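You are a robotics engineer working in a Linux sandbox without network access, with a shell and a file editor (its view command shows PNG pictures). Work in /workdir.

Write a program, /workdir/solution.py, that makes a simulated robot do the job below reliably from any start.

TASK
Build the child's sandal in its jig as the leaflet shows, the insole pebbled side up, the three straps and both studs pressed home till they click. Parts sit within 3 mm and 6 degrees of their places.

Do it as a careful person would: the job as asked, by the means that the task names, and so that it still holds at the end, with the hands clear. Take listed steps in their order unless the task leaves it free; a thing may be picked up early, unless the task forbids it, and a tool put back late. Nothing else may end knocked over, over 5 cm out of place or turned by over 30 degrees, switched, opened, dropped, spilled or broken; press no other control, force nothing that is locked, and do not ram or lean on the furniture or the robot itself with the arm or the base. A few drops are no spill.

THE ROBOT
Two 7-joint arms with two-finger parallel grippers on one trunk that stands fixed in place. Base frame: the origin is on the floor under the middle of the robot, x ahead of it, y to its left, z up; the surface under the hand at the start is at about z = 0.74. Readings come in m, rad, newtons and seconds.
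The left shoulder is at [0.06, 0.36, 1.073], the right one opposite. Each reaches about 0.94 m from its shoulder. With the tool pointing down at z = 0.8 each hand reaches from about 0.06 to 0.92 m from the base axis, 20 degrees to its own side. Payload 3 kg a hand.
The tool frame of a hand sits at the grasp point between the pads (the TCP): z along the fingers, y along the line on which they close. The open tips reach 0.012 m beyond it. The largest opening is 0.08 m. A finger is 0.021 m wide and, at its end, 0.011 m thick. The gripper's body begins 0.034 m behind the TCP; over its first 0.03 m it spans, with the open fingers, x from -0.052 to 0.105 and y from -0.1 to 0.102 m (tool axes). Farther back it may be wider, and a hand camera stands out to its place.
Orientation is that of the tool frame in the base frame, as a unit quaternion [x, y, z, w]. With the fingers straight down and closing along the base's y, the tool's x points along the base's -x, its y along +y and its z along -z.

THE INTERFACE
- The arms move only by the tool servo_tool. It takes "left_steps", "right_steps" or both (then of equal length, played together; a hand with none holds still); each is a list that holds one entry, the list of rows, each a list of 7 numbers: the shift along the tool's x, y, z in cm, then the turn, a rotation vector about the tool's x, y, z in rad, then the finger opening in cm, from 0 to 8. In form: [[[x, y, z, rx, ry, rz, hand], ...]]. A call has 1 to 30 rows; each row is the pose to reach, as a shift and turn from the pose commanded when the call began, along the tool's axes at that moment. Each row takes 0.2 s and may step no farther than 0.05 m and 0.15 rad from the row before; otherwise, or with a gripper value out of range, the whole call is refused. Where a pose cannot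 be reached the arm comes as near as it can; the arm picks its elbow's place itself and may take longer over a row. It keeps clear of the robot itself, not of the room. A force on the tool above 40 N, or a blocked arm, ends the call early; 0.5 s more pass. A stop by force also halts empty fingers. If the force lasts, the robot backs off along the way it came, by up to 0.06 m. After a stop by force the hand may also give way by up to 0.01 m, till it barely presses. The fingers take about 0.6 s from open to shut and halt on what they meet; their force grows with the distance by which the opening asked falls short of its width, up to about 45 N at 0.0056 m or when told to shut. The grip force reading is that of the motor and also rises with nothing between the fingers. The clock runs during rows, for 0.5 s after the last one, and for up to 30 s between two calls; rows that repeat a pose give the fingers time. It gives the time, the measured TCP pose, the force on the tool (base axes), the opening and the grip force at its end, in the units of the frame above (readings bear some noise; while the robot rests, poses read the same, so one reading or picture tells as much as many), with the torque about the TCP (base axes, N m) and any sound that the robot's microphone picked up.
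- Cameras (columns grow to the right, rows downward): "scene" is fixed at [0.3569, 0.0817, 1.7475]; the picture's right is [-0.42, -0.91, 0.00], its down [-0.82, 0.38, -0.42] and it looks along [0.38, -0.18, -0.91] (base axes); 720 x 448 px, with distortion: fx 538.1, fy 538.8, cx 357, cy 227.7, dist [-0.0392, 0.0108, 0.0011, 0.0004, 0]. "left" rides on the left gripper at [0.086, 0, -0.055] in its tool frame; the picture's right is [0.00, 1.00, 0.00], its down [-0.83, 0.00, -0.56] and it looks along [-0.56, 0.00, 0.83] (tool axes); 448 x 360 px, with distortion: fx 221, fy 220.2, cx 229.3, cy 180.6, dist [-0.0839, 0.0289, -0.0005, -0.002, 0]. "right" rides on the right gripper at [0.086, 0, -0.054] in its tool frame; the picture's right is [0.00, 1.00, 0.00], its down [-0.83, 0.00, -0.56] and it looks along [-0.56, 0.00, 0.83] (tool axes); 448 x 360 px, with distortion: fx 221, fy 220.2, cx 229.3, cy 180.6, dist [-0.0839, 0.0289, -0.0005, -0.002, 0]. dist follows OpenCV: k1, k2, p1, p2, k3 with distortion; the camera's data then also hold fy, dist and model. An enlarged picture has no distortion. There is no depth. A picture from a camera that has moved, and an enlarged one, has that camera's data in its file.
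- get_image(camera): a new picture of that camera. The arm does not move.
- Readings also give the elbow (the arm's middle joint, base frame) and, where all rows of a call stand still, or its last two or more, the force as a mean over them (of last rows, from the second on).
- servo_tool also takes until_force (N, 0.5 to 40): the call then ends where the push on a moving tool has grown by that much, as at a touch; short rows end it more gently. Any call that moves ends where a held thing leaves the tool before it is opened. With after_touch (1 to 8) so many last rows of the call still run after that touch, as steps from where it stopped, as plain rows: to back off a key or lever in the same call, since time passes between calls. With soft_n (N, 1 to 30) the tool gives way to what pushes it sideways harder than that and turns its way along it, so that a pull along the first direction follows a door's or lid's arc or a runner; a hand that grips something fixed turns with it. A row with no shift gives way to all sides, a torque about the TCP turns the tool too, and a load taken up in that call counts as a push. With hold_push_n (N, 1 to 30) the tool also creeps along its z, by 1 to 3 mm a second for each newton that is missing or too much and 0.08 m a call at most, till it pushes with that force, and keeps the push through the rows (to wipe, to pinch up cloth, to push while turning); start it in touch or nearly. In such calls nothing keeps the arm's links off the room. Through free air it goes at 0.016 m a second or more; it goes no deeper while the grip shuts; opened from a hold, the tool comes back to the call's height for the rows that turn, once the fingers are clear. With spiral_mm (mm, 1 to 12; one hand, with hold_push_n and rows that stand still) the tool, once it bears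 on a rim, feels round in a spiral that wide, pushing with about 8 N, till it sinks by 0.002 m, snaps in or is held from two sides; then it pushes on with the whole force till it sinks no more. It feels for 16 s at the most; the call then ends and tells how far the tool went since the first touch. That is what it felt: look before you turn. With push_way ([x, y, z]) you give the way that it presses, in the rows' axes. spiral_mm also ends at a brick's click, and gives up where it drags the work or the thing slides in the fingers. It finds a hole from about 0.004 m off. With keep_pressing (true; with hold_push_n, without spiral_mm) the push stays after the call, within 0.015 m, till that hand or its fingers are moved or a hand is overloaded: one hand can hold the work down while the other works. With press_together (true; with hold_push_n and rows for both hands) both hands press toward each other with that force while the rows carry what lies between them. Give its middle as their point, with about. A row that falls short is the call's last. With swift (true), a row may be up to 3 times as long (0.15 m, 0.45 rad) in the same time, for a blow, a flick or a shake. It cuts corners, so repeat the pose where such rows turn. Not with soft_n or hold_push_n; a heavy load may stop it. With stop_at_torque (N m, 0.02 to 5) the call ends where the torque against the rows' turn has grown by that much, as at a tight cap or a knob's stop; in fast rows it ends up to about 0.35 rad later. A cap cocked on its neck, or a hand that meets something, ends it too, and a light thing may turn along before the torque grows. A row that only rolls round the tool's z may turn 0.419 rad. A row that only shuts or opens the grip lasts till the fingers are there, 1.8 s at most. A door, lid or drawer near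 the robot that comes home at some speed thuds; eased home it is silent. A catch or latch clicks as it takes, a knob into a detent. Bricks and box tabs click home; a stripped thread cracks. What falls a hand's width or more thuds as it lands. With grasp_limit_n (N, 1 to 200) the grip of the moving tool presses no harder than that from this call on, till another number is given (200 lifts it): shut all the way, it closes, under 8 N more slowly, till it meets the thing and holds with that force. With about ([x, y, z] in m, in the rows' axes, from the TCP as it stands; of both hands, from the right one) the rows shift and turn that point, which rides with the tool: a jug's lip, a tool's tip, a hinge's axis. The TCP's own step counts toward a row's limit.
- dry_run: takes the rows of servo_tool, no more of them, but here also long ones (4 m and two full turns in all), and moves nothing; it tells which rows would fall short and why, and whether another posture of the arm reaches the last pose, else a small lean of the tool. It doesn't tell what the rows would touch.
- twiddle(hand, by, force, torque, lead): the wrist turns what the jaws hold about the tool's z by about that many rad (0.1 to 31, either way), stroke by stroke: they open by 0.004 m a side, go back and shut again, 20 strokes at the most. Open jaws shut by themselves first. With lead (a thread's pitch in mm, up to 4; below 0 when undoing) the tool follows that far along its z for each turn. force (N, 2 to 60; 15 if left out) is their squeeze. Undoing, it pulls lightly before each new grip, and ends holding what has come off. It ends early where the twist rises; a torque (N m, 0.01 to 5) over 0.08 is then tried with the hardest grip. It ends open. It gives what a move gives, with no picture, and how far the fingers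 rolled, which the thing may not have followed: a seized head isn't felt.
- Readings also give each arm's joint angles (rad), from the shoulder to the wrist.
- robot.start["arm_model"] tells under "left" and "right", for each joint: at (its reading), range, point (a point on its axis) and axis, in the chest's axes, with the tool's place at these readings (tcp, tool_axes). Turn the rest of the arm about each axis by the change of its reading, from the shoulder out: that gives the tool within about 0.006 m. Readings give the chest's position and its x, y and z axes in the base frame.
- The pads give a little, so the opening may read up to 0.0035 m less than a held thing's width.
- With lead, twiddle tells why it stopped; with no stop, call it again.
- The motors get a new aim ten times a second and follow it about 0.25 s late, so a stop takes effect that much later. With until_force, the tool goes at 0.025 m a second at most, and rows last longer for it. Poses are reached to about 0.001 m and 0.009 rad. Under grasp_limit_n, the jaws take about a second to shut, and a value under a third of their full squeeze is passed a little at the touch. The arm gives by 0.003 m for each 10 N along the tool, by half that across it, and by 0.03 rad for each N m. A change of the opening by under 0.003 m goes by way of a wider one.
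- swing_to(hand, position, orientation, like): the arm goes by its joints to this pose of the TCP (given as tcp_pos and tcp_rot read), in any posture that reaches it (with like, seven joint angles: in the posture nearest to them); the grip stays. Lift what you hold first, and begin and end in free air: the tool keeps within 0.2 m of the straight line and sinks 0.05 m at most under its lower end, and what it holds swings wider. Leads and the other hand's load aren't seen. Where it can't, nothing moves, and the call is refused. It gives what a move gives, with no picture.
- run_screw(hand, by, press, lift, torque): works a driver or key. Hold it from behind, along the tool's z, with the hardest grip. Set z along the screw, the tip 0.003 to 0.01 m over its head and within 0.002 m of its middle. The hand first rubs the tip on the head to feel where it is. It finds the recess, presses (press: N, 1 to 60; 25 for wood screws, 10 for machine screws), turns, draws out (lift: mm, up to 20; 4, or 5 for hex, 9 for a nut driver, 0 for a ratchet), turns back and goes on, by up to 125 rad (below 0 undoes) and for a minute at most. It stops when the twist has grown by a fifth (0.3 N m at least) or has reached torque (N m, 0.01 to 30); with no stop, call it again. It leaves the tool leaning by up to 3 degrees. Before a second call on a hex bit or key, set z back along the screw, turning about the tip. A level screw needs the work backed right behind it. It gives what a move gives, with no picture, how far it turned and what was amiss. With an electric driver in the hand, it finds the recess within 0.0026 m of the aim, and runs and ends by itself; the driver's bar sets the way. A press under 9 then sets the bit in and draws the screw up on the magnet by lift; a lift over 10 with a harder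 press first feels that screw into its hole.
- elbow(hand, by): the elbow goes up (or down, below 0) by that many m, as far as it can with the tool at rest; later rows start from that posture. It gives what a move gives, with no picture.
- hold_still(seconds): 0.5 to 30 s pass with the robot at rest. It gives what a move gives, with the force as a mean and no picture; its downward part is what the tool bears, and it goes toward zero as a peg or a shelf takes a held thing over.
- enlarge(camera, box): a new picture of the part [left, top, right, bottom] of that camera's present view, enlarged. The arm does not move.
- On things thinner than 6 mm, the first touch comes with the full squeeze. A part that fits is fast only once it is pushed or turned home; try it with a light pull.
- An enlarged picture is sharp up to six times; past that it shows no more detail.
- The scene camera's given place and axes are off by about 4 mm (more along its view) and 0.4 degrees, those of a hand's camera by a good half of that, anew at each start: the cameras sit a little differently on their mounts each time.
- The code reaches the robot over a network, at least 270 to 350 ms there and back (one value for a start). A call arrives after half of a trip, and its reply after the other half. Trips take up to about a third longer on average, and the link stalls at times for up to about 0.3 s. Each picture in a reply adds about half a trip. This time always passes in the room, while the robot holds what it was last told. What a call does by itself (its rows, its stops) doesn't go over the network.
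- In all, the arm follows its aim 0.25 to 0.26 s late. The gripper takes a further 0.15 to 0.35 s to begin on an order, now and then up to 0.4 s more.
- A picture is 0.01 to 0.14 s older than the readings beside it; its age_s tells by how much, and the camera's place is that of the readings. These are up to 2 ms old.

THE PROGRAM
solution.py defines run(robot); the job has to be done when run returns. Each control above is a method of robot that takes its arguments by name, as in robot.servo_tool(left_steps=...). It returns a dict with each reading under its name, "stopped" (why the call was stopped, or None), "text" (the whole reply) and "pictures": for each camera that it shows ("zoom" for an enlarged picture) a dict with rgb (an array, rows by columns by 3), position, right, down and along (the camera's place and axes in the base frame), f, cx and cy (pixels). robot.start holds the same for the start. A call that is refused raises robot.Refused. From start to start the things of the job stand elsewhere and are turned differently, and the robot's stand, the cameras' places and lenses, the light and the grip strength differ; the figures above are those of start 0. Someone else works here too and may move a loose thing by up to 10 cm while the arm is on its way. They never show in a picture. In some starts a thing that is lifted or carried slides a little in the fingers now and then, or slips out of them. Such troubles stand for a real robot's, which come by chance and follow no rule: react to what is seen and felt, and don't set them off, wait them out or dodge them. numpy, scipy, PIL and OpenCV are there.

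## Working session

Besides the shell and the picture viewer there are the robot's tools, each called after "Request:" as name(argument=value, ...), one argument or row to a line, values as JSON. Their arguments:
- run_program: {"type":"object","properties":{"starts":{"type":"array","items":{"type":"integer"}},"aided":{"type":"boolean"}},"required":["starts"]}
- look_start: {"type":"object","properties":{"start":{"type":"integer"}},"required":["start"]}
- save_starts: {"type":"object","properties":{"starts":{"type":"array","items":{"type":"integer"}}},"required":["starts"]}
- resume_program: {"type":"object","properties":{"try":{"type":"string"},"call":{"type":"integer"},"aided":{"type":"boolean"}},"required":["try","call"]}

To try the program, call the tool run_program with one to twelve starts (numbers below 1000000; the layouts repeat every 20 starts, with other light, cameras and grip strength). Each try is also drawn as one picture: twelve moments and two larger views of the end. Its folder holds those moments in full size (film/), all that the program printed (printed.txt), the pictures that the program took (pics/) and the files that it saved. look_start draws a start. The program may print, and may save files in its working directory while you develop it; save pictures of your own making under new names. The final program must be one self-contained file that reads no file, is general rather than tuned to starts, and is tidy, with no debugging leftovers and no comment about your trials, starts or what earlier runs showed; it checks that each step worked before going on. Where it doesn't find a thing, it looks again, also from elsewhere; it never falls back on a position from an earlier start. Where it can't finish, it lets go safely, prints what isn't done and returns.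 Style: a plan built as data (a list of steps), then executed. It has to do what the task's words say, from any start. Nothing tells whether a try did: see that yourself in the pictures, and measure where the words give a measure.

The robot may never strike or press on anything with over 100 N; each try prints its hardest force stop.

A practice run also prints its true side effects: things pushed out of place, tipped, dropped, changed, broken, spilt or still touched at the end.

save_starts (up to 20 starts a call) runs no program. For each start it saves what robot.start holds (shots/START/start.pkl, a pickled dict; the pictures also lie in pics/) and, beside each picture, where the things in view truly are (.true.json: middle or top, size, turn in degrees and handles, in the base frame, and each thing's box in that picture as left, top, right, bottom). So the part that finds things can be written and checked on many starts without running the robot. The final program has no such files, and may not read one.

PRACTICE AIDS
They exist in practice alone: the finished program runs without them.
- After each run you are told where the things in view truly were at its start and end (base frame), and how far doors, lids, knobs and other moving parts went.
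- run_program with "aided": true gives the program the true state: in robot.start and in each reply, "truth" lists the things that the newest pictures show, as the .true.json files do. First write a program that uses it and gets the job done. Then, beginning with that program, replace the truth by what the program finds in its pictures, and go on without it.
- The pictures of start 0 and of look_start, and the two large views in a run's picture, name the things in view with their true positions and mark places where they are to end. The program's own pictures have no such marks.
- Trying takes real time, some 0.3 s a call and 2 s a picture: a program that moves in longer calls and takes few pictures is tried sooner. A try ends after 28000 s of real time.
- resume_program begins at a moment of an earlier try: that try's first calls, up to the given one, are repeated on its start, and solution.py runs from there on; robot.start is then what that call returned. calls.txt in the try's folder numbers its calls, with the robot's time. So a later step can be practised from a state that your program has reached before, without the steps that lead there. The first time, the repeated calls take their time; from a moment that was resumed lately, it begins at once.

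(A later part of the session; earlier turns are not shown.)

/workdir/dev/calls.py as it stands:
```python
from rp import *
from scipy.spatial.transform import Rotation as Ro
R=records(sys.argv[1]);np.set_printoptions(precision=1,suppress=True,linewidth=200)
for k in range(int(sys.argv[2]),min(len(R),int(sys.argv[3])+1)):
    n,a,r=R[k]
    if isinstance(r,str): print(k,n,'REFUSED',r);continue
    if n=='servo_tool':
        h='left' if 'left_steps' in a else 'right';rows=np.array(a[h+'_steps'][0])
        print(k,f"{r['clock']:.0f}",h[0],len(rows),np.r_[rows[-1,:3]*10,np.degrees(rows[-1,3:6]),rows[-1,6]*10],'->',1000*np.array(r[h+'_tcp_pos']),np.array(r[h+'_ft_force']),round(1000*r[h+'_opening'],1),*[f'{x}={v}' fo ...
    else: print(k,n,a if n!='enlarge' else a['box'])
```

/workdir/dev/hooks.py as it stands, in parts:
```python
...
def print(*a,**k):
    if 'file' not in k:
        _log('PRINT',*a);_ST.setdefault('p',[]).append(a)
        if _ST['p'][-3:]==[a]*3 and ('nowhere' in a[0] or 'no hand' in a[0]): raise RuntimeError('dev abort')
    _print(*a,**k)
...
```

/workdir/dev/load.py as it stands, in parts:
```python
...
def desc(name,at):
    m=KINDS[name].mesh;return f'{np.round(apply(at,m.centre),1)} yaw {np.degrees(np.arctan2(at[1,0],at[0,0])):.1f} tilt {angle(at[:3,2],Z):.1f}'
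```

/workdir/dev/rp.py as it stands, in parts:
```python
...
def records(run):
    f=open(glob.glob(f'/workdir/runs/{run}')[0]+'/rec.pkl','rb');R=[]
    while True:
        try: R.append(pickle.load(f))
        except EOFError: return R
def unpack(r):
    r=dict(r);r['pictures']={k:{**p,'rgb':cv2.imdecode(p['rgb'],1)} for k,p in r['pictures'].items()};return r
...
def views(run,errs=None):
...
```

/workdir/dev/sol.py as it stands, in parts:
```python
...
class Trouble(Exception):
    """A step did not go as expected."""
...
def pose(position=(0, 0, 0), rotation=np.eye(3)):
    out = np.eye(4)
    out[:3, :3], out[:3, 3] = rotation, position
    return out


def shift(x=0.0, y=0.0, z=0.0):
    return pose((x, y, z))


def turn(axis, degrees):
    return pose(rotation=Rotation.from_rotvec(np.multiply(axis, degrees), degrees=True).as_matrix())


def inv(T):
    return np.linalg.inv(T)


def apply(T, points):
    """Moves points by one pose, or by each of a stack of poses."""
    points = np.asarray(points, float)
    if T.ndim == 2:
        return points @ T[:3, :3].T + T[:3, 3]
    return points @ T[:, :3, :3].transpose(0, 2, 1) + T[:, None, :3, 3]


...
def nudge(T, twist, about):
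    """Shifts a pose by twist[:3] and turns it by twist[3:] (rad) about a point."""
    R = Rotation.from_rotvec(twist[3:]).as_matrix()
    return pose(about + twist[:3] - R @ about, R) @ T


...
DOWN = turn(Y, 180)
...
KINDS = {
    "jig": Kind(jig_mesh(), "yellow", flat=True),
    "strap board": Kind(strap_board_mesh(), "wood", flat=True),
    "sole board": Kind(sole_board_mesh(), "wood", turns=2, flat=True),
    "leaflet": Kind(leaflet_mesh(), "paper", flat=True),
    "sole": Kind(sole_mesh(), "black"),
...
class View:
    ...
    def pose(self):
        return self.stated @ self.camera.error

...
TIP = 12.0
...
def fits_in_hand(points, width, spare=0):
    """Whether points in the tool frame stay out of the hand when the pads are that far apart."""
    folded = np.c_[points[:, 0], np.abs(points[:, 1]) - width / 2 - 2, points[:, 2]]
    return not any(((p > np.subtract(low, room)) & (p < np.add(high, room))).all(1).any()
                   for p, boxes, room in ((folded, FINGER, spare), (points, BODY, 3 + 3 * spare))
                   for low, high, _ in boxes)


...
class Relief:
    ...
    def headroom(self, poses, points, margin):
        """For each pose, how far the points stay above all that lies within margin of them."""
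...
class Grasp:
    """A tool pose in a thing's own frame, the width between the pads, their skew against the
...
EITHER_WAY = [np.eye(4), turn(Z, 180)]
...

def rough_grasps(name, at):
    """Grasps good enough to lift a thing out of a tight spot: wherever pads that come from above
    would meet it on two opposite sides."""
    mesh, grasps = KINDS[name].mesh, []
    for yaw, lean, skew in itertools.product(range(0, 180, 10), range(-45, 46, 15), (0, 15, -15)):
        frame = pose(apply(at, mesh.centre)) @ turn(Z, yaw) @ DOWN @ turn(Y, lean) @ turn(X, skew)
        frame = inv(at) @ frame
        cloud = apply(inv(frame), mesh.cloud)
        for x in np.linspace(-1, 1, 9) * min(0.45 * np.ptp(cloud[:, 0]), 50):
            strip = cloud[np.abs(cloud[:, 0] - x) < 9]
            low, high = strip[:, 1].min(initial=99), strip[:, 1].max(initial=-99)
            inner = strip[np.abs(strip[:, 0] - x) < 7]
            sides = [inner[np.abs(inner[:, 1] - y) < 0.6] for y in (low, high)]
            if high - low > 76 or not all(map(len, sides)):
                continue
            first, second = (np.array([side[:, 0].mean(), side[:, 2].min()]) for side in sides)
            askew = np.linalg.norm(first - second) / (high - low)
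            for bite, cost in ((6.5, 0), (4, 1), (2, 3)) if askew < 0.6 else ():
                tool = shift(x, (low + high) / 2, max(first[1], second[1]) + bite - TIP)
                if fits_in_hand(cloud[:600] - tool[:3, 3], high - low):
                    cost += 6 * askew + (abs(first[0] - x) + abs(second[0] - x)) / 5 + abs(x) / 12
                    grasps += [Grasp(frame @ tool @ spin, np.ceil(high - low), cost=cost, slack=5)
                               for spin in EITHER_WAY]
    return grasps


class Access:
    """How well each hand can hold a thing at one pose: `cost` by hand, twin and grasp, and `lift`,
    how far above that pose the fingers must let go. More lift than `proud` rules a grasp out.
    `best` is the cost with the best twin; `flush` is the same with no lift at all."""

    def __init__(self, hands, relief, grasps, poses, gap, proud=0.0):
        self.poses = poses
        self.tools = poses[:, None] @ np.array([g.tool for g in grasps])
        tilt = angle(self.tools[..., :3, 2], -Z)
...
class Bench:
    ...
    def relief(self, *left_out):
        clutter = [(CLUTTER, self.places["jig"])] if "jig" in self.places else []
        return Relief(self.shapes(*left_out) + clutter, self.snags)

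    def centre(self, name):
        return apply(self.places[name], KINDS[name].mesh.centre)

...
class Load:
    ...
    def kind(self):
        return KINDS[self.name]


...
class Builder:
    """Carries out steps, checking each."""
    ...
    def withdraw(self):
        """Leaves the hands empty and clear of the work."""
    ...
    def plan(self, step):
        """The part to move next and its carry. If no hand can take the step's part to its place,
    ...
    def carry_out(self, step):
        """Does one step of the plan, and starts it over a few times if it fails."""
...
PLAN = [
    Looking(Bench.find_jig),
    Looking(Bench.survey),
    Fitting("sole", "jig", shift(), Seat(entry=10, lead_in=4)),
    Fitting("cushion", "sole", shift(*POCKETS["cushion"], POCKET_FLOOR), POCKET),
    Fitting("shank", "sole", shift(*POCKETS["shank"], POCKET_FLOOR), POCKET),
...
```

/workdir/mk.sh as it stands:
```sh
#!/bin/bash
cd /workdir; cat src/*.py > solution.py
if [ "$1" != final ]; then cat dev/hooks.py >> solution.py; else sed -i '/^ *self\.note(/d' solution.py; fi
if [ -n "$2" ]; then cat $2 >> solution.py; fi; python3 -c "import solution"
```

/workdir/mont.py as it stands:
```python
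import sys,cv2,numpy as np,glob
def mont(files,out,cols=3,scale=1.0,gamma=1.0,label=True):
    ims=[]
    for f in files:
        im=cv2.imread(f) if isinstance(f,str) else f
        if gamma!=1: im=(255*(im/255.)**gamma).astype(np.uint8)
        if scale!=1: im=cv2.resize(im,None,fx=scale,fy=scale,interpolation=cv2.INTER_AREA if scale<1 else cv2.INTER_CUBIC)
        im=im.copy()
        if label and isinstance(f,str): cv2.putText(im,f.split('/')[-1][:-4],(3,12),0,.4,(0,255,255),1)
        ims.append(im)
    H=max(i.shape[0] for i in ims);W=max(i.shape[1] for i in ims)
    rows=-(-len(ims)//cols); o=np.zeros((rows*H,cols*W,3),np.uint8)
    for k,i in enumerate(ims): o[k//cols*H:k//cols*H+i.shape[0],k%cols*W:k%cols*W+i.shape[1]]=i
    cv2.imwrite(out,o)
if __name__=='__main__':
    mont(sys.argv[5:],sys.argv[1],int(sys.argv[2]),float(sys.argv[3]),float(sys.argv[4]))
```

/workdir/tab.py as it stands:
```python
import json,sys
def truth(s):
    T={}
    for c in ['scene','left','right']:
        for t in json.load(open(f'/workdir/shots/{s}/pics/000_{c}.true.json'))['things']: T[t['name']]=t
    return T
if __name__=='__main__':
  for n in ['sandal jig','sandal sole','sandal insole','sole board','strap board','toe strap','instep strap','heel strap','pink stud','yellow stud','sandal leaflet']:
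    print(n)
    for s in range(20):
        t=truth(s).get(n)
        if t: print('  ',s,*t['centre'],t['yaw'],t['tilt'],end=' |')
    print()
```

```bash
cd /workdir/dev; export OMP_NUM_THREADS=1 OPENBLAS_NUM_THREADS=1; sed -n 1,40p mc2.py; cat > mc4.py <<'E'
from load import *
from rp import *
import re
np.set_printoptions(precision=1,suppress=True,linewidth=180)
part=int(sys.argv[1]) if len(sys.argv)>1 else 0
rng=np.random.default_rng(part)
sh=lambda p:np.linalg.norm(np.array(p)-(60,-360 if p[1]<0 else 360,1073))
def cases():
    seen=set()
    for d in sorted(glob.glob('/workdir/runs/0[23]*_start*'))[::-1]:
        lay=int(d.split('start')[1])%20
        if lay in seen or not os.path.exists(d+'/meas.pkl') or not os.path.exists(d+'/rec.pkl'): continue
        sts=sorted(glob.glob(d+'/state*.pkl'),key=lambda s:int(s.split('state')[-1][:-4]))
        if len(sts)<11: continue
        seen.add(lay);yield lay,d,[pickle.load(open(s,'rb')) for s in sts]
def setups():
  for lay,d,sts in cases():
    if lay%2!=part: continue
    st=unpack(pickle.load(open(d+'/rec.pkl','rb'))[2])
    class Rb: start=st
    for step in PLAN[9:14]:
        s=[s for s in sts if step.part not in s['done']][-1]
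        if step.part not in s['places']: continue
        B=Builder(Rb);b=B.bench;b.places=dict(s['places']);B.done=set(s['done']);b.examine=lambda n:None
        if sh(b.centre(step.part))>845: yield lay,B,step
if __name__=='__main__':
  out=[]
  for lay,B,step in setups():
    b=B.bench;name=step.part;at=b.places[name];res=[];kind=KINDS[name]
    for az in range(0,360,45):
        a=np.radians(az+rng.uniform(-22,22));dist=rng.uniform(40,80)
        new=nudge(at,np.r_[dist*np.cos(a),dist*np.sin(a),0,0,0,rng.uniform(-.3,.3)],apply(at,kind.mesh.centre))
        b.places[name]=new
        if b.relief(name).headroom(new[None],kind.mesh.cloud,4)[0]<-2: continue
        r=sh(b.centre(name));near=min(sh(p) for p in apply(new,kind.mesh.cloud))
        if r<870: res.append('.');continue
        try: B.plan(step);res.append(f'ok{r:.0f}')
        except Trouble: res.append(f'FAIL{r:.0f}/{near:.0f}');out.append((lay,name,dict(b.places),set(B.done)))
    print(lay,name,apply(at,kind.mesh.centre),*res,flush=True)
  pickle.dump(out,open(f'far{part}.pkl','wb'))
E
(python3 mc4.py 0 > mc40.txt 2>&1 &) ; sleep 2; python3 mc4.py 1 > mc41.txt 2>&1; sleep 20; cat mc40.txt mc41.txt
```

```text
from mc import *
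SETTLE.append(settle)
D=pickle.load(open('drops.pkl','rb'));part=int(sys.argv[1]);Bs={};S={st.part:st for st in PLAN if isinstance(st,Fitting)};res={}
only=pickle.load(open(sys.argv[2]+'.pkl','rb')) if len(sys.argv)>2 else None
for i,(s,n,pl,done) in enumerate(D):
    if only is not None and i not in only or (i if only is None else only.index(i))%2!=part: continue
    B=Bs.setdefault(s,None) or builder(s);Bs[s]=B;B.bench.places=dict(pl);B.done=set(done)
    t=time.time();r=do(B,S[n]);res[i]=r
    if 'FAIL' in r or only:
        j=pl['jig'];print(i,s,r,np.round(apply(inv(j)@pl[n],KINDS[n].mesh.centre)),'t%.0f'%angle(pl[n][:3,2],Z),'%.0fs'%(time.time()-t),flush=True)
pickle.dump(res,open(f'res{part}.pkl','wb'))
10 toe strap [ 873.7 -282.7  762.8] ok922 ok939 . . . ok901
10 instep strap [ 854.7 -233.8  770.5] ok912 ok896 . . ok897
10 yellow stud [825.7  62.2 746.6] ok875 ok931
8 heel strap [ 876.9 -306.3  751.4] FAIL952/905 FAIL928/883 . . . ok902 ok943
4 toe strap [ 921.3 -291.7  762.9] FAIL988/947 FAIL952/915 ok883 . ok927 ok946
0 instep strap [ 882.7 -276.   778.9] ok931 ok914 . .
0 pink stud [ 937.1 -291.   746.7] ok1010 ok970 ok962 ok935 ok965
18 toe strap [ 865.7 -193.4  769.7] ok934 .
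18 pink stud [ 849.8 -420.5  746.3] ok897 . . . ok892
11 toe strap [ 860.  -338.7  762.8] ok932 . . . ok891
11 pink stud [803.7 -49.4 754.8] ok931 ok909 . . ok890
7 yellow stud [ 868.7 -283.3  747.3] ok939 ok903 ok889 . . ok913
5 toe strap [ 860.6 -178.8  762.2] ok931 ok940 ok879 . .
5 instep strap [ 850.  -234.5  770.2] ok911 ok900 . . . . . ok891
5 yellow stud [782.2  32.1 746.5] . . ok898
3 instep strap [ 908.3 -323.9  770.1] ok969 FAIL936/903 ok887 . . ok875 ok907 ok932
13 toe strap [ 879.3 -256.3  762.6] ok953 . . ok896 ok930
1 yellow stud [ 882.4 -322.9  746.2] FAIL951/940 ok926 ok902 . . ok933
17 toe strap [ 929.8 -244.1  762.8] ok971 ok964 ok954 ok948 ok990
17 yellow stud [ 880.1 -339.4  746.9] ok931 ok915 ok891 . ok872 ok926
15 toe strap [ 851.9 -222.7  766.5] ok900 . .
15 heel strap [ 874.2 -293.6  751.5] ok941 ok915 ok894 ok898
```

```bash
cd /workdir/dev; export OMP_NUM_THREADS=1 OPENBLAS_NUM_THREADS=1; python3 - <<'E'
s=open('mc4.py').read()
s=s.replace("try: B.plan(step);res.append(f'ok{r:.0f}')","""try:
            p,c=B.plan(step)
            if p!=name: raise Trouble('')
            res.append(f'ok{r:.0f}')""")
open('mc4.py','w').write(s)
E
(python3 mc4.py 0 > mc40.txt 2>&1 &) ; sleep 2; python3 mc4.py 1 > mc41.txt 2>&1; sleep 20; cat mc40.txt mc41.txt; grep -h "pink stud" ../runs/0[23]*_start[2468]0/dev.txt | grep -E "plan|sight" | cut -c1-150 | head
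```

```text
10 toe strap [ 873.7 -282.7  762.8] ok922 ok939 . . . ok901
10 instep strap [ 854.7 -233.8  770.5] ok912 ok896 . . ok897
10 yellow stud [825.7  62.2 746.6] ok875 ok931
8 heel strap [ 876.9 -306.3  751.4] FAIL952/905 FAIL928/883 . . . ok902 ok943
4 toe strap [ 921.3 -291.7  762.9] FAIL988/947 FAIL952/915 ok883 . ok927 ok946
0 instep strap [ 882.7 -276.   778.9] ok931 ok914 . .
0 pink stud [ 937.1 -291.   746.7] FAIL1010/1000 FAIL970/961 FAIL962/953 ok935 FAIL965/955
18 toe strap [ 865.7 -193.4  769.7] ok934 .
18 pink stud [ 849.8 -420.5  746.3] ok897 . . . ok892
11 toe strap [ 860.  -338.7  762.8] ok932 . . . ok891
11 pink stud [803.7 -49.4 754.8] ok931 ok909 . . ok890
7 yellow stud [ 868.7 -283.3  747.3] ok939 ok903 ok889 . . ok913
5 toe strap [ 860.6 -178.8  762.2] FAIL931/890 ok940 ok879 . .
5 instep strap [ 850.  -234.5  770.2] ok911 ok900 . . . . . ok891
5 yellow stud [782.2  32.1 746.5] . . ok898
3 instep strap [ 908.3 -323.9  770.1] ok969 FAIL936/903 ok887 . . ok875 ok907 ok932
13 toe strap [ 879.3 -256.3  762.6] ok953 . . ok896 ok930
1 yellow stud [ 882.4 -322.9  746.2] FAIL951/940 ok926 ok902 . . ok933
17 toe strap [ 929.8 -244.1  762.8] ok971 ok964 ok954 ok948 FAIL990/948
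17 yellow stud [ 880.1 -339.4  746.9] ok931 ok915 ok891 . ok872 ok926
15 toe strap [ 851.9 -222.7  766.5] ok900 . .
15 heel strap [ 874.2 -293.6  751.5] FAIL941/903 ok915 ok894 ok898
[53 90s] sight pink stud [('(937.9,-291.9,745.6) y8.2 t0.0', 0.69)] 0.47
[53 95s] sight pink stud [('(938.0,-292.0,745.5) y-9.4 t0.5', 0.74)] 0.40
[378 726s] plan pink stud right final w19 tilt 35/35 10.75
[53 99s] sight pink stud [('(937.6,-291.7,746.3) y-41.2 t0.0', 0.86)] 0.51
[439 810s] plan pink stud right final w19 tilt 35/35 14.28
```

```bash
cd /workdir/dev; export OMP_NUM_THREADS=1 OPENBLAS_NUM_THREADS=1; cat > mc5.py <<'E'
from mc4 import *
import sol
F=[c for p in (0,1) for c in pickle.load(open(f'far{p}.pkl','rb'))]
Bs={}
for lay,d,sts in cases():
    st=unpack(pickle.load(open(d+'/rec.pkl','rb'))[2])
    class Rb: start=st
    Bs[lay]=Builder(Rb)
S={st.part:st for st in PLAN if isinstance(st,Fitting)}
def test():
  for lay,name,places,done in F:
    B=Bs[lay];b=B.bench;b.places=dict(places);B.done=set(done);b.examine=lambda n:None
    near=min(sh(p) for p in apply(places[name],KINDS[name].mesh.cloud))
    if near>950: continue
    t=time.time()
    try:
        p,c=B.plan(S[name]);T=places[p]@c.grasp.tool;r=f'{p} w{c.grasp.width} gap {c.gap} z{T[:3,2].round(2)} y{T[:3,1].round(2)} {T[:3,3]}'
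    except Trouble: r='FAIL'
    print(lay,name,round(near),desc(name,places[name]),'=>',r,'%.0fs'%(time.time()-t),flush=True)
if __name__=='__main__': test()
E
python3 - <<'E'
p='/workdir/src/50_planning.py';s=open(p).read()
old=s[s.index('def rough_grasps'):s.index('class Access')]
new='''def strips(cloud):
    """Strips of a thing's points, as wide as a pad, at several x: across all of the thing and,
    where it is hollow, across each of its walls."""
    for x in np.linspace(-1, 1, 9) * min(0.45 * np.ptp(cloud[:, 0]), 50):
        strip = cloud[np.abs(cloud[:, 0] - x) < 9]
        strip = strip[np.argsort(strip[:, 1])]
        walls = np.split(strip, np.flatnonzero(np.diff(strip[:, 1]) > 20) + 1)
        yield from ((x, points) for points in [strip] + walls * (len(walls) > 1) if len(points))


def rough_grasps(name, at):
    """Grasps good enough to lift a thing out of a tight spot: wherever pads that come from above
    would meet it on two opposite sides."""
    mesh, grasps = KINDS[name].mesh, []
    for yaw, lean, skew in itertools.product(range(0, 180, 10), range(-48, 49, 12), (0, 15, -15)):
        frame = pose(apply(at, mesh.centre)) @ turn(Z, yaw) @ DOWN @ turn(Y, lean) @ turn(X, skew)
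        frame = inv(at) @ frame
        cloud = apply(inv(frame), mesh.cloud)
        for x, strip in strips(cloud):
            low, high = strip[[0, -1], 1]
            inner = strip[np.abs(strip[:, 0] - x) < 7]
            sides = [inner[np.abs(inner[:, 1] - y) < 0.6] for y in (low, high)]
            if not 3 < high - low < 76 or not all(map(len, sides)):
                continue
            first, second = (np.array([side[:, 0].mean(), side[:, 2].min()]) for side in sides)
            askew = np.linalg.norm(first - second) / max(high - low, 15)
            for bite, cost in ((6.5, 0), (4, 1), (2, 3)) if askew < 0.6 else ():
                tool = shift(x, (low + high) / 2, max(first[1], second[1]) + bite - TIP)
                if fits_in_hand(cloud[:600] - tool[:3, 3], high - low):
                    cost += 6 * askew + (abs(first[0] - x) + abs(second[0] - x)) / 5 + abs(x) / 12
                    grasps += [Grasp(frame @ tool @ spin, np.ceil(high - low), cost=cost, slack=5)
                               for spin in EITHER_WAY]
    return grasps


'''
open('/workdir/dev/rough_new.txt','w').write(new);open('/workdir/dev/rough_old.txt','w').write(old)
open(p,'w').write(s.replace(old,new))
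E
python3 mc5.py
```

```text
8 heel strap 905 [ 955.  -309.9  751.4] yaw 144.8 tilt 45.2 => heel strap w26.0 gap 4.0 z[ 0.7  0.2 -0.7] y[ 0.3 -0.9  0. ] [ 912.4 -323.5  756.3] 2s
8 heel strap 883 [ 925.2 -263.2  751.4] yaw 161.8 tilt 45.2 => heel strap w27.0 gap 4.0 z[ 0.6  0.5 -0.7] y[ 0.6 -0.8  0. ] [ 888.3 -289.2  756.4] 1s
4 toe strap 947 [ 997.4 -312.7  762.9] yaw 79.0 tilt 0.0 => FAIL 4s
4 toe strap 915 [ 951.7 -240.8  762.9] yaw 56.4 tilt 0.0 => FAIL 2s
5 toe strap 890 [ 914.9 -161.8  762.2] yaw 81.0 tilt 0.0 => instep strap w24.0 gap 4.0 z[ 0.2  0.  -1. ] y[-0.1  1.  -0. ] [ 851.9 -234.2  797.8] 6s
3 instep strap 903 [ 941.7 -272.8  770.1] yaw 47.7 tilt 0.7 => FAIL 3s
1 yellow stud 940 [ 952.4 -330.3  746.2] yaw -22.8 tilt 0.0 => FAIL 8s
17 toe strap 948 [ 997.1 -282.6  762.8] yaw -76.8 tilt 0.6 => instep strap w24.0 gap 4.0 z[ 0.  0. -1.] y[-0.2  1.  -0. ] [729.2 -93.1 804.8] 9s
15 heel strap 903 [ 941.3 -284.8  751.5] yaw -40.7 tilt 45.5 => heel strap w7.0 gap 4.0 z[ 0.3 -0.  -0.9] y[0.8 0.5 0.2] [ 910.  -297.8  772. ] 2s
```

```bash
cd /workdir/dev; export OMP_NUM_THREADS=1 OPENBLAS_NUM_THREADS=1; python3 - <<'E'
p='/workdir/src/50_planning.py';s=open(p).read()
s=s.replace('''        walls = np.split(strip, np.flatnonzero(np.diff(strip[:, 1]) > 20) + 1)
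        yield from ((x, points) for points in [strip] + walls * (len(walls) > 1) if len(points))
''','''        pieces = np.split(strip, np.flatnonzero(np.diff(strip[:, 1]) > 20) + 1)
        walls = [piece for piece in pieces if len(pieces) > 1 and np.ptp(piece[:, 1]) < 13]
        yield from ((x, points) for points in (strip, *walls) if len(points))
''')
open(p,'w').write(s)
E
python3 mc5.py; cat mc.py | head -70; ls -la drops.pkl res0.pkl; cat mc0.txt mc1.txt | cut -c1-150 | head -40
```

```text
8 heel strap 905 [ 955.  -309.9  751.4] yaw 144.8 tilt 45.2 => heel strap w26.0 gap 4.0 z[ 0.7  0.2 -0.7] y[ 0.3 -0.9  0. ] [ 912.4 -323.5  756.3] 1s
8 heel strap 883 [ 925.2 -263.2  751.4] yaw 161.8 tilt 45.2 => heel strap w27.0 gap 4.0 z[ 0.6  0.5 -0.7] y[ 0.6 -0.8  0. ] [ 888.3 -289.2  756.4] 1s
4 toe strap 947 [ 997.4 -312.7  762.9] yaw 79.0 tilt 0.0 => FAIL 4s
4 toe strap 915 [ 951.7 -240.8  762.9] yaw 56.4 tilt 0.0 => FAIL 2s
16 pink stud 945 [ 951.3 -257.2  746. ] yaw 16.4 tilt 0.0 => yellow stud w22 gap 4.0 z[ 0.2 -0.2 -1. ] y[0.7 0.7 0. ] [ 860.7 -302.8  755.2] 17s
5 toe strap 890 [ 914.9 -161.8  762.2] yaw 81.0 tilt 0.0 => instep strap w24.0 gap 4.0 z[ 0.2  0.  -1. ] y[-0.1  1.  -0. ] [ 851.9 -234.2  797.8] 6s
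3 instep strap 903 [ 941.7 -272.8  770.1] yaw 47.7 tilt 0.7 => FAIL 3s
1 yellow stud 940 [ 952.4 -330.3  746.2] yaw -22.8 tilt 0.0 => FAIL 7s
17 toe strap 948 [ 997.1 -282.6  762.8] yaw -76.8 tilt 0.6 => instep strap w24.0 gap 4.0 z[ 0.  0. -1.] y[-0.2  1.  -0. ] [729.2 -93.1 804.8] 9s
15 heel strap 903 [ 941.3 -284.8  751.5] yaw -40.7 tilt 45.5 => heel strap w7.0 gap 4.0 z[ 0.3 -0.  -0.9] y[0.8 0.5 0.2] [ 910.  -297.8  772. ] 2s
"""Monte Carlo of drops: makes drops.pkl"""
from t3 import *
def settle(name,at,rel,rng):
    m=KINDS[name].mesh;P=np.vstack([m.points,m.cloud[:500]])-m.cloud.mean(0);H=rel.maps[0]
    def height(R,xy):
        p=P@R.T;c=(p[:,:2]+xy-rel.CORNER+.5).astype(int);return (H[c[:,0],c[:,1]]-p[:,2]).max()
    R=at[:3,:3];xy=apply(at,m.cloud.mean(0))[:2];h=height(R,xy)
    for k in range(1500):
        s=rng.choice([.3,1,3])*(1 if k<1200 else .3)
        w=rng.normal(size=3)*s*.04*(1,1,.3);R2=Rotation.from_rotvec(w).as_matrix()@R;xy2=xy+rng.normal(size=2)*s*.6
        h2=height(R2,xy2)
        if h2<h-.02*np.linalg.norm(xy2-xy): R,xy,h=R2,xy2,h2
    return pose(np.r_[xy,h],R)@pose(-m.cloud.mean(0))
if __name__=='__main__':
  rng=np.random.default_rng(1);out=[]
  for s in range(20):
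    B=builder(s);b=B.bench
    for st in PLAN:
        if not isinstance(st,Fitting): continue
        n=st.part;rel=b.relief(n);src=b.places[n];goal=B.goal(st);c=KINDS[n].mesh.centre
        for k in range(3 if n in('core','pink stud','yellow stud','shank','ring') else 2):
            t=rng.random();p=(1-t)*apply(src,c)+t*apply(goal,c)+rng.normal(size=3)*12
            tum=Rotation.from_rotvec(rng.normal(size=3)*(.1 if n in('sole','insole') else rng.choice([.2,.8]))).as_matrix()
            at=pose(p,tum@(src if t<.5 else goal)[:3,:3])@pose(-c)
            out.append((s,n,{**b.places,n:settle(n,at,rel,rng)},list(B.done)))
        b.places[n]=goal;B.done.add(n)
  pickle.dump(out,open('drops.pkl','wb'))
-rw-r--r-- 1 agent agent 222550 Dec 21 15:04 drops.pkl
-rw-r--r-- 1 agent agent    214 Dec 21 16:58 res0.pkl
2 0 cushi rw30 18/17 z2 STAGE t3 g4.0 s0.0 9s,rw30 0/0 z1 STAGE t0 g4.0 s0.0 11s,rw30 0/0 z1 STAGE t0 g4.0 s0.0 10s,rw30 0/0 z1 STAGE t0 g4.0 s0.0 11s
18 0 inste rw4 5/10 z-23 STAGE t90 g4.0 s0.0 6s,rw4 30/60 z-5 STAGE t0 g4.0 s0.0 6s,rw24 20/20 z33 [  80. -169.   12.] t96 12s
24 0 yello !!FAIL [-19. -40.   6.] t0 4s
69 2 toe s !!FAIL [ 61. -65.  15.] t43 14s
76 2 pink  rw20 30/40 z2 STAGE t20 g4.0 s5 4s,rw19 0/0 z1 [ 53. -55.   9.] t90 5s
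96 3 toe s rw4 5/5 z-7 STAGE t90 g4.0 s0.0 5s,rw4 30/60 z-8 STAGE t0 g4.0 s0.0 5s,rw21 0/0 z18 [  56. -120.    7.] t90 11s
123 4 toe s rw4 25/25 z-10 STAGE t90 g4.0 s0.0 6s,rw4 30/60 z-8 STAGE t0 g4.0 s0.0 6s,rw21 0/0 z18 [ 242. -279.   -1.] t90 12s
151 5 toe s rw4 5/5 z-6 STAGE t90 g4.0 s0.0 6s,rw4 30/60 z-8 STAGE t0 g4.0 s0.0 6s,rw21 0/0 z18 [ 203. -250.   -1.] t90 12s
155 5 heel  lw17 15/55 z3 STAGE t36 g4.0 s5,lw17 15/55 z10 STAGE t20 g4.0 s5 5s,lw66 35/10 z14 [ -44. -109.   26.] t106 9s
165 6 cushi rw9 0/35 z-27 STAGE t55 g4.0 s5,rw30 0/0 z1 [  26. -267.   11.] t90 3s
186 6 yello !!FAIL [-22. -40.   6.] t0 4s
235 8 heel  rw69 15/38 z16 STAGE t10 g4.0 s5,rw66 25/20 z14 [ 314. -244.   -0.] t45 1s
259 9 toe s rw4 22/60 z-8 STAGE t0 g4.0 s0.0 6s,rw21 0/0 z18 [ 52. -37.  24.] t76 6s
261 9 inste lw4 27/55 z-3 STAGE t0 g4.0 s0.0 6s,lw24 10/10 z33 [ 5. 27. 27.] t77 6s
269 9 yello rw22 30/40 z5 STAGE t20 g2.0 s5,rw22 0/0 z1 [ 18. -49.  11.] t90 4s
277 10 ring heel strap:lw66 12/20 z14 STAGE t0 g4.0 s0.0 8s,lw31 20/20 z2 4s [ -82. -122.    0.] t0 12s
280 10 core rw18 21/56 z-20 STAGE t160 g4.0 s5,lw17 0/0 z-39 [ -80. -139.    4.] t90 4s
283 10 insol lw73 15/15 z-13 STAGE t34 g4.0 s5,lw50 0/0 z-2 [-2. 54. 14.] t34 1s
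287 10 inste rw4 35/55 z-3 STAGE t0 g4.0 s0.0 8s,rw24 0/0 z34 [ -8. -10.  35.] t90 8s
292 10 pink  rw19 30/30 z5 STAGE t0 g4.0 s5 4s,rw19 10/10 z1 [ 45. -80.  -6.] t0 5s
302 11 shank lw57 30/25 z-27 STAGE t145 g4.0 s5,lw16 0/0 z-39 [-15. -83.  -4.] t90 1s
313 11 toe s rw4 13/43 z-8 STAGE t12 g1.2 s0.0,rw21 20/20 z17 [ 90. -89.  13.] t67 2s
315 11 inste rw4 17/10 z-6 STAGE t90 g4.0 s0.0 9s,rw4 30/60 z-5 STAGE t0 g4.0 s0.0 8s,rw24 10/10 z33 [   2. -182.   17.] t90 17s
321 11 yello rw22 15/15 z2 STAGE t0 g4.0 s5 4s,lw22 0/0 z1 [ 34. -56.   6.] t0 5s
338 12 insol lw51 30/30 z-4 STAGE t6 g4.0 s5,lw50 0/0 z-2 [26. 89.  6.] t6 1s
341 12 inste rw4 0/0 z-9 STAGE t90 g4.0 s0.0 6s,rw4 30/60 z-5 STAGE t0 g4.0 s0.0 6s,rw24 0/0 z34 [  82. -376.    0.] t90 13s
343 12 heel  rw66 0/0 z-19 STAGE t169 g4.0 s5 8s,rw66 29/6 z-14 STAGE t134 g4.0 s0.0 12s,rw66 29/6 z-14 STAGE t134 g4.0 s0.0 8s,rw66 29/6 z-14 STAGE t
349 12 yello !!FAIL [ 33. -24.  34.] t90 3s
365 13 insol lw51 0/0 z-5 STAGE t5 g4.0 s5,lw50 0/0 z-2 [10. 80.  6.] t5 1s
368 13 inste lw4 23/55 z-3 STAGE t0 g4.0 s0.0 6s,lw24 0/0 z34 [ 24. -35.  38.] t43 6s
372 13 pink  lw19 15/15 z3 STAGE t0 g4.0 s5 4s,lw19 0/0 z1 [ 46. -81.  -6.] t0 5s
376 13 yello lw22 30/30 z2 STAGE t0 g4.0 s5,lw22 0/0 z1 [-12. -47.   6.] t0 5s
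378 14 sole lw58 0/0 z0 STAGE t7 g4.0 s5,lw58 13/20 z2 [-8. 67. 14.] t7 1s
384 14 shank !!FAIL [-43. -82.  -8.] t0 2s
393 14 toe s lw4 24/55 z-8 STAGE t0 g4.0 s0.0 6s,lw21 0/0 z18 [  8. -29.  25.] t73 7s
395 14 inste lw4 29/10 z-18 STAGE t90 g4.0 s0.0 6s,lw4 30/60 z-5 STAGE t0 g4.0 s0.0 6s,lw24 0/0 z34 [ 13. -68.  17.] t110 12s
404 14 yello rw22 15/15 z0 STAGE t0 g4.0 s5,rw22 0/0 z1 [  0. -82.  -6.] t0 5s
421 15 toe s rw4 12/5 z-12 STAGE t90 g4.0 s0.0 6s,rw4 30/60 z-8 STAGE t0 g4.0 s0.0 6s,rw21 0/0 z18 [111. -66.  15.] t89 12s
423 15 inste lw4 13/55 z-3 STAGE t0 g4.0 s0.0 8s,lw24 0/0 z34 [  -8. -133.   14.] t68 8s
430 15 yello rw22 35/25 z-0 STAGE t90 g4.0 s0.0 11s,rw22 30/60 z-1 9s [ 16. -80.  -1.] t30 21s
```

```bash
cd /workdir/dev; cat x_side.py | head -30; cat x_open.py | head -30; sed -n '468,474p' ../runs/040_start88/calls.txt | cut -c1-150; grep -n "class Camera" -A60 ../src/30_vision.py | head -90
```

```text
def _topple(builder,step,rng):
    bench=builder.bench
    for _ in range(4):
        try:
            bench.examine(step.part);name,carry=builder.plan(step);builder.pick(name,carry)
            if name!=step.part: builder.put_aside(carry);continue
            hand=carry.hand;kind=KINDS[name];src=hand.load.source;goal=builder.goal(step)
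            for k in range(200):
                t=rng.uniform(.1,.7);p=(1-t)*src[:3,3]+t*goal[:3,3]+rng.normal(size=3)*15;p[2]=800
                a=rng.choice([-1,1])*rng.uniform(40,60) if name!='heel strap' else rng.uniform(45,100)
                at=pose(p)@turn(Z,rng.uniform(0,360))@turn(Y,a)@pose(-kind.mesh.centre);tool=at@inv(hand.load.held)
                if angle(tool[:3,2],-Z)<75 and np.isfinite(hand.arm.solve(bench.raised(hand,tool[None],bench.relief()))[1][0]): break
            bench.travel(hand,tool);hand.set_fingers(hand.opening+12);_log('TOPPLED',name,a,hand.tool[:3,3]);hand.move(hand.aim@shift(z=-30));hand.set_fingers(0)
            builder.recover(step);return
        except Trouble as t:
            _log('topple trouble',t);builder.recover(step)
def _run(robot):
    rng=np.random.default_rng(int(1e4*abs(robot.start['left_tcp_pos'][0]))+SEED)
    builder=Builder(robot);bench=builder.bench;bench.find_jig();bench.survey()
    builder.recover=lambda step:builder.make_safe()
    for step in PLAN:
        if isinstance(step,Fitting) and (step.part=='sole' or 'strap' in step.part):
            try:
                if step.part!='sole': _topple(builder,step,rng)
                builder.fit(step)
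            except (Trouble,RuntimeError) as t:
                _log('GAVE UP',step.part,t);_ST['p']=[];builder.make_safe()
    for hand in bench.active: bench.glide(hand,hand.park)
    _print('done:',list(builder.done))

def _run(robot):
    st=dict(robot.start);h='right'
    def go(o,n=2,dz=0,**k):
        c=st['clock'];r=robot.servo_tool(right_steps=[[[0,0,dz/10,0,0,0,o/10]]*n],**k);st.update(r)
        return f"{o:.1f}->{1000*r['right_opening']:.1f} {r['clock']-c:.2f}s {(r['stopped'] or '')[:10]}"
    for d in (1.5,1.5,3.2,3.2,3.2,4,4,5,5,8,8):
        w=1000*st['right_opening'];_print('held',round(w,1),d,go(w+d),'|',go(0,grasp_limit_n=40))
    for d in (1.5,1.5,3.2,3.2,4,4,5,5):
        w=1000*st['right_opening'];_print('moving',round(w,1),d,go(w+d,1,-.2),'|',go(w+d,1,.2),'|',go(0,grasp_limit_n=40))
    for d in (1.5,3.2,3.2,4,5):
        w=1000*st['right_opening'];_print('nolimit',round(w,1),d,go(w+d,grasp_limit_n=200),'|',go(0,grasp_limit_n=200))
    go(40)
    for d in (1.5,1.5,3.2,3.2,5,-1.5,-3.2,-5):
        w=1000*st['right_opening'];_print('empty',round(w,1),d,go(w+d))
468 857.8 s swing_to
469 858.2 s enlarge
470 862.9 s swing_to
471 863.3 s enlarge
472 867.4 s servo_tool
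473 870.4 s swing_to
474 872.9 s servo_tool
31:class Camera:
32-    """A hand camera: its lens, its stated mount, the measured error of that, and its white."""
33-
34-    def __init__(self, picture, tool, opening):
35-        self.f, self.middle = picture["f"], np.array([picture["cx"], picture["cy"]])
36-        self.size = np.array(picture["rgb"].shape[1::-1])
37-        self.mounts, self.error = [], np.eye(4)
38-        view = View(self, picture, tool, opening)
39-        spots = [(10, side * (opening / 2 + 18 + d), -15 - 1.5 * d)
40-                 for side in (1, -1) for d in np.linspace(-2, 2, 9)]
41-        self.white = np.median(sample(view.rgb, view.project(apply(tool, spots))), 0) + 8.0
42-
43-    def balance(self, views, points):
44-        """Takes the white from points on the jig's plate, a steadier grey than the fingers'."""
45-        seen = [sample(view.rgb, view.project(points))[view.unhidden(points, ())] for view in views]
46-        self.white = (np.median(np.vstack(seen), 0) + 8.0) * (0.86, 0.84, 0.85)
47-
48-    @property
49-    def stated_mount(self):
50-        mean = np.mean(self.mounts, 0)
51-        return pose(mean[:3, 3], Rotation.from_matrix(mean[:3, :3]).as_matrix())
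52-
53-
54-def sample(image, pixels):
55-    pixels = np.asarray(pixels, np.float32)
56-    flat = pixels.reshape(-1, pixels.shape[-2], 2)
57-    values = cv2.remap(image, flat[..., 0], flat[..., 1], cv2.INTER_LINEAR,
58-                       borderMode=cv2.BORDER_REPLICATE)
59-    return values.reshape(pixels.shape[:-1] + image.shape[2:])
60-
61-
62-class View:
63-    """One picture without distortion, and where it was taken from."""
64-
65-    def __init__(self, camera, picture, tool, opening):
66-        self.camera, self.stated = camera, camera_pose(picture)
67-        camera.mounts.append(inv(tool) @ self.stated)
68-        self.tool = self.stated @ inv(camera.stated_mount)
69-        self.f, self.middle = picture["f"], np.array([picture["cx"], picture["cy"]])
70-        self.rgb, self.fingers, self.masks = picture["rgb"], finger_mesh(opening), {}
71-        self.size = np.array(self.rgb.shape[1::-1])
72-        if picture.get("dist") is not None:
73-            lens, ideal = (np.array([[self.f, 0, self.middle[0]], [0, fy, self.middle[1]], Z])
74-                           for fy in (picture["fy"], self.f))
75-            self.rgb = cv2.undistort(self.rgb, lens, np.array(picture["dist"], float), None, ideal)
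76-        self.lab = cv2.cvtColor(self.rgb.astype(np.float32) / 255, cv2.COLOR_RGB2Lab)
77-
78-    @property
79-    def pose(self):
80-        return self.stated @ self.camera.error
81-
82-    @property
83-    def eye(self):
84-        return self.pose[:3, 3]
85-
86-    def project(self, points):
87-        local = apply(inv(self.pose), points)
88-        return local[..., :2] / np.maximum(local[..., 2:], 1) * self.f + self.middle
89-
90-    def inside(self, pixels, margin=0.0):
91-        return ((pixels >= margin) & (pixels <= self.size - 1 - margin)).all(-1)
```

```bash
cd /workdir/dev; export OMP_NUM_THREADS=1 OPENBLAS_NUM_THREADS=1; python3 - <<'E'
from rp import *
V,c=views('040_start88')
R=records('040_start88');st=unpack(R[0][2]);st.pop('truth',None)
pickle.dump(dict(start=st,cams={h:(c[h].white,c[h].error,c[h].mounts) for h in c},state=pickle.load(open('/workdir/runs/040_start88/state448.pkl','rb'))),open('/workdir/dev/res88.pkl','wb'))
E
cat > x_far.py <<'E'

def _run(robot):
    d=_pk.load(open('/workdir/dev/res88.pkl','rb'));now=dict(robot.start);now.pop('pictures',None)
    robot.start=d['start'];B=Builder(robot);b=B.bench
    b.hands[0].readings.update(now)
    for h in b.hands:
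        h.camera.white,h.camera.error,h.camera.mounts=d['cams'][h.side];h.aim=h.tool
    b.places=dict(d['state']['places']);B.done=set(d['state']['done']);b.active=[b.hands[1]]
    for st in PLAN:
        if isinstance(st,Fitting) and st.part in B.done: B.begun[st.part]=st;B.clicks[st.part]=int(st.seat.clicks)
    for st in PLAN[11:]: B.carry_out(st)
    print('The sandal is built.');B.withdraw()
E
cd ..; ./mk.sh dev dev/x_far.py; grep -c . dev/mc0.txt dev/mc1.txt; python3 -c "
import pickle
for f in ('bad','bad2','bad3'): print(len(pickle.load(open(f'/workdir/dev/{f}.pkl','rb'))))"
```

```text
dev/mc0.txt:47
dev/mc1.txt:47
151
94
4
```

Request:
resume_program(
  try="040_start88",
  call=472,
  aided=true,
)

```text
start 88: the program ran to its end; ended at 1096 s after 102 calls; force stops 0; side effects: none; picture: runs/041_start88/film.png
truly, at the start (base frame, m): sandal jig middle [0.565, -0.035, 0.751], turned -90.0 degrees; sandal sole middle [0.565, 0.124, 0.769], turned -90.0 degrees; heel ring middle [0.46, -0.345, 0.76], turned -90.0 degrees; heel core middle [0.45, -0.285, 0.76], turned -90.0 degrees; shank middle [0.54, -0.345, 0.76], turned -90.0 degrees; ball cushion middle [0.617, -0.34, 0.76], turned -90.0 degrees; sandal insole middle [0.565, 0.249, 0.762], turned -90.0 degrees; toe strap middle [0.535, -0.434, 0.766], turned 77.0 degrees; instep strap middle [0.593, -0.276, 0.782], turned -3.0 degrees; heel strap middle [0.877, -0.306, 0.752], turned 55.0 degrees; pink stud middle [0.635, -0.399, 0.746], turned -171.0 degrees; yellow stud middle [0.473, -0.418, 0.746], turned -104.0 degrees; strap board middle [0.565, -0.255, 0.766], turned -90.0 degrees; yellow duster middle [0.551, -0.624, 0.754]; sole board middle [0.565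, 0.185, 0.749], turned -90.0 degrees; green buffing cloth middle [0.715, -0.632, 0.762]
truly, at the end (base frame, m): sandal jig middle [0.565, -0.035, 0.751], turned -90.0 degrees; sandal sole middle [0.565, -0.036, 0.763], turned -90.0 degrees; sandal insole middle [0.566, -0.036, 0.772], turned -90.0 degrees; toe strap middle [0.619, -0.036, 0.788], turned 90.0 degrees; instep strap middle [0.579, -0.033, 0.796], turned -90.0 degrees; heel strap middle [0.954, -0.314, 0.752], turned 68.0 degrees; pink stud middle [0.635, -0.399, 0.746], turned -171.0 degrees; strap board middle [0.565, -0.255, 0.766], turned -90.0 degrees; yellow-banded insole pair middle [0.444, 0.57, 0.749], turned -177.0 degrees; green-banded insole pair middle [0.538, 0.57, 0.749], turned 178.0 degrees; sole board middle [0.565, 0.185, 0.749], turned -90.0 degrees; sandal leaflet middle [0.848, 0.004, 0.873], turned -91.0 degrees; orange-banded insole pair middle [0.632, 0.57, 0.749], turned -178.0 degrees; sample box right inner wall middle [0.539, 0.753, 0.741], turned to 0.0 degrees (shut 90.0, open 0.0); sample box right wall top middle [0.539, 0.792, 0.741], turned to 0.0 degrees (shut 90.0, open 0.0); sample label middle [0.733, 0.555, 0.815], turned -90.0 degrees
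truly, parts that move: sample box right inner wall turns from 90 (shut) to 0 (open) degrees: 0 at the start, 0 to 0 on the way, 0 at the end; sample box right wall top turns from 90 (shut) to 0 (open) degrees: 0 at the start, 0 to 0 on the way, 0 at the end
heel strap: the fingers did not close on the heel strap; looking again.
heel strap: the fingers did not close on the heel strap; looking again.
heel strap: no hand can take the heel strap to its place; looking again.
heel strap: no hand can take the heel strap to its place; looking again.
```

```bash
cd /workdir/dev; cut -c1-200 ../runs/041_start88/dev.txt | head -30; python3 calls.py 041_start88 5 22 | cut -c1-180; grep -h leaflet ../runs/036_start88/printed.txt | head -2;  python3 - <<'E'
from rp import *
for run in ('040_start88','041_start88'):
    R=records(run);s=set()
    for k,(n,a,r) in enumerate(R):
        if not isinstance(r,str):
            for t in r.get('truth') or []:
                if t['name'] in('sandal leaflet','heel strap'): s.add((t['name'],tuple(t.get('middle',())),t.get('turn')))
    print(run,sorted(s))
E
```

```text
[4 870s] measure heel strap True (876.9,-306.5,751.4) y144.9 t45.3 [0.85, 0.85] 1.38
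[4 870s] plan heel strap right stage (543.1,385.2,769.3) y-125.0 t0.3 gap2.0 slack5 w73.0 tilt 19/55 3.75
[15 900s] PRINT heel strap: the fingers did not close on the heel strap; looking again.
[21 910s] measure pink stud True (634.7,-399.2,747.7) y-34.3 t0.7 [0.86, 0.87] 0.56
[25 918s] measure yellow stud True (472.8,-418.0,747.3) y23.8 t0.8 [0.8, 0.8] 0.60
[29 925s] measure heel strap True (931.0,-303.4,778.7) y-22.3 t47.6 [0.62, 0.51] 2.22
[35 940s] measure sole True (564.6,-36.1,762.8) y0.1 t0.4 [0.72, 0.73] 0.75
[35 940s] plan heel strap right PASS (540.0,0.0,850.0) y28.6 t36.3 gap4.0 slack0.0 w16.1 tilt 55/54 1.55
[46 969s] PRINT heel strap: the fingers did not close on the heel strap; looking again.
[52 980s] measure pink stud True (635.1,-398.5,747.6) y-32.8 t0.6 [0.87, 0.83] 0.59
[56 988s] measure yellow stud True (472.9,-418.2,748.0) y25.2 t0.8 [0.78, 0.79] 0.66
[60 997s] measure heel strap True (954.1,-314.0,751.9) y157.6 t45.5 [0.85, 0.81] 2.32
[66 1011s] measure sole True (564.6,-35.8,762.5) y0.1 t0.6 [0.71, 0.69] 0.90
[66 1011s] PRINT heel strap: no hand can take the heel strap to its place; looking again.
[70 1021s] measure pink stud True (634.9,-398.9,747.7) y-31.7 t0.3 [0.86, 0.88] 0.63
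[74 1029s] measure yellow stud True (472.8,-418.0,747.9) y25.2 t0.3 [0.89, 0.92] 0.67
[78 1040s] measure heel strap True (954.3,-313.9,751.8) y157.5 t45.5 [0.85, 0.79] 1.34
[84 1054s] measure sole True (564.9,-36.1,762.7) y0.1 t0.3 [0.72, 0.7] 0.94
[84 1054s] PRINT heel strap: no hand can take the heel strap to its place; looking again.
[88 1064s] measure pink stud True (634.9,-398.7,747.6) y-39.9 t0.4 [0.88, 0.83] 0.63
[92 1071s] measure yellow stud True (472.6,-418.0,747.5) y23.7 t0.7 [0.83, 0.85] 0.60
[96 1081s] measure heel strap True (954.0,-314.1,752.0) y157.3 t45.6 [0.81, 0.78] 1.24
[102 1096s] measure sole True (564.8,-35.9,762.8) y0.1 t0.3 [0.72, 0.69] 0.97
[102 1096s] PRINT heel strap: no hand can take the heel strap to its place; looking again.
[102 1096s] all last):
  File "solution.py", line 2270, in run
    try: _run(_Rec(robot,save))
         ~~~~^^^^^^^^^^^^^^^^^^
  File "solution.py", line 2284, in _run
    for st in PLAN[11:]: B.carry_out(st)
5 876 r 1 [ 0.   0.  -8.9 -0.   0.   0.  80. ] -> [ 844.1 -368.   865.4] [ 0.3 -0.1 -0.6] 79.8 
6 swing_to {'hand': 'right', 'position': [0.8792738505175446, -0.3099516077042807, 0.9777662412900177], 'orientation': [0.9734030642365389, -0.15778304494036052, 0.1246012419875865
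7 881 r 2 [-1.8  2.3  8.4  0.   0.   0.  80. ] -> [ 879.4 -311.4  969.2] [ 0.4 -0.2 -0.4] 79.8 until_force=10 
8 882 r 2 [ 0.  0.  0.  0.  0.  0. 77.] -> [ 879.3 -311.4  969.3] [0.  0.3 0.5] 79.8 
9 enlarge [205, 104, 330, 203]
10 884 r 3 [  2.7  47.4 -12.1   0.    0.    0.   77. ] -> [ 865.3 -356.6  969.1] [-1.2 -0.6  0. ] 79.8 
11 891 r 30 [-31.7   0.  143.9  -0.   -0.    0.   77. ] -> [ 876.9 -321.3  826.9] [ 1.  -0.3  0. ] 79.8 until_force=8 
12 894 r 7 [-7.4  0.  33.6 -0.  -0.   0.  77. ] -> [ 879.6 -312.7  793. ] [ 0.5 -0.2 -0.3] 79.8 until_force=8 
13 896 r 8 [-2.6  0.  11.7 -0.  -0.   0.  77. ] -> [ 879.2 -310.2  781.3] [ 0.2 -0.8  0.7] 79.8 until_force=5 
14 898 r 2 [ 0.  0.  0. -0. -0.  0.  0.] -> [ 879.3 -310.2  781.5] [0.5 0.3 0. ] 0.1 grasp_limit_n=40 
15 900 r 2 [ 0.  0.  0. -0. -0.  0. 77.] -> [ 879.3 -310.3  781.5] [-0.8 -0.2  0.2] 77.3 
16 903 r 8 [  41.   -49.9 -186.2   -0.     0.    -0.    77. ] -> [ 878.8 -309.   977.1] [0.  0.4 0.2] 77.3 
17 swing_to {'hand': 'right', 'position': [0.6487020886066054, -0.4067089778558151, 0.8574304045220813], 'orientation': [0.9659258262890682, -0.2588190451025207, -5.914589856893348
18 907 r 2 [ 0.  -0.   9.6  0.   0.   0.  77. ] -> [ 648.7 -406.4  847.2] [ 0.   0.2 -0.6] 77.3 until_force=10 
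19 enlarge [192, 145, 268, 206]
20 swing_to {'hand': 'right', 'position': [0.6277863120234416, -0.4124177646243678, 0.8477770744454868], 'orientation': [-0.4999999999999999, 0.8660254037844386, 3.0616169978683824
21 enlarge [191, 145, 266, 206]
22 swing_to {'hand': 'right', 'position': [0.4807021260334491, -0.43218888426377855, 0.8484657960795218], 'orientation': [0.8660254037844386, -0.5000000000000001, -5.30287619362453
040_start88 [('heel strap', (), None), ('sandal leaflet', (), None)]
041_start88 [('heel strap', (), None), ('sandal leaflet', (), None)]
```

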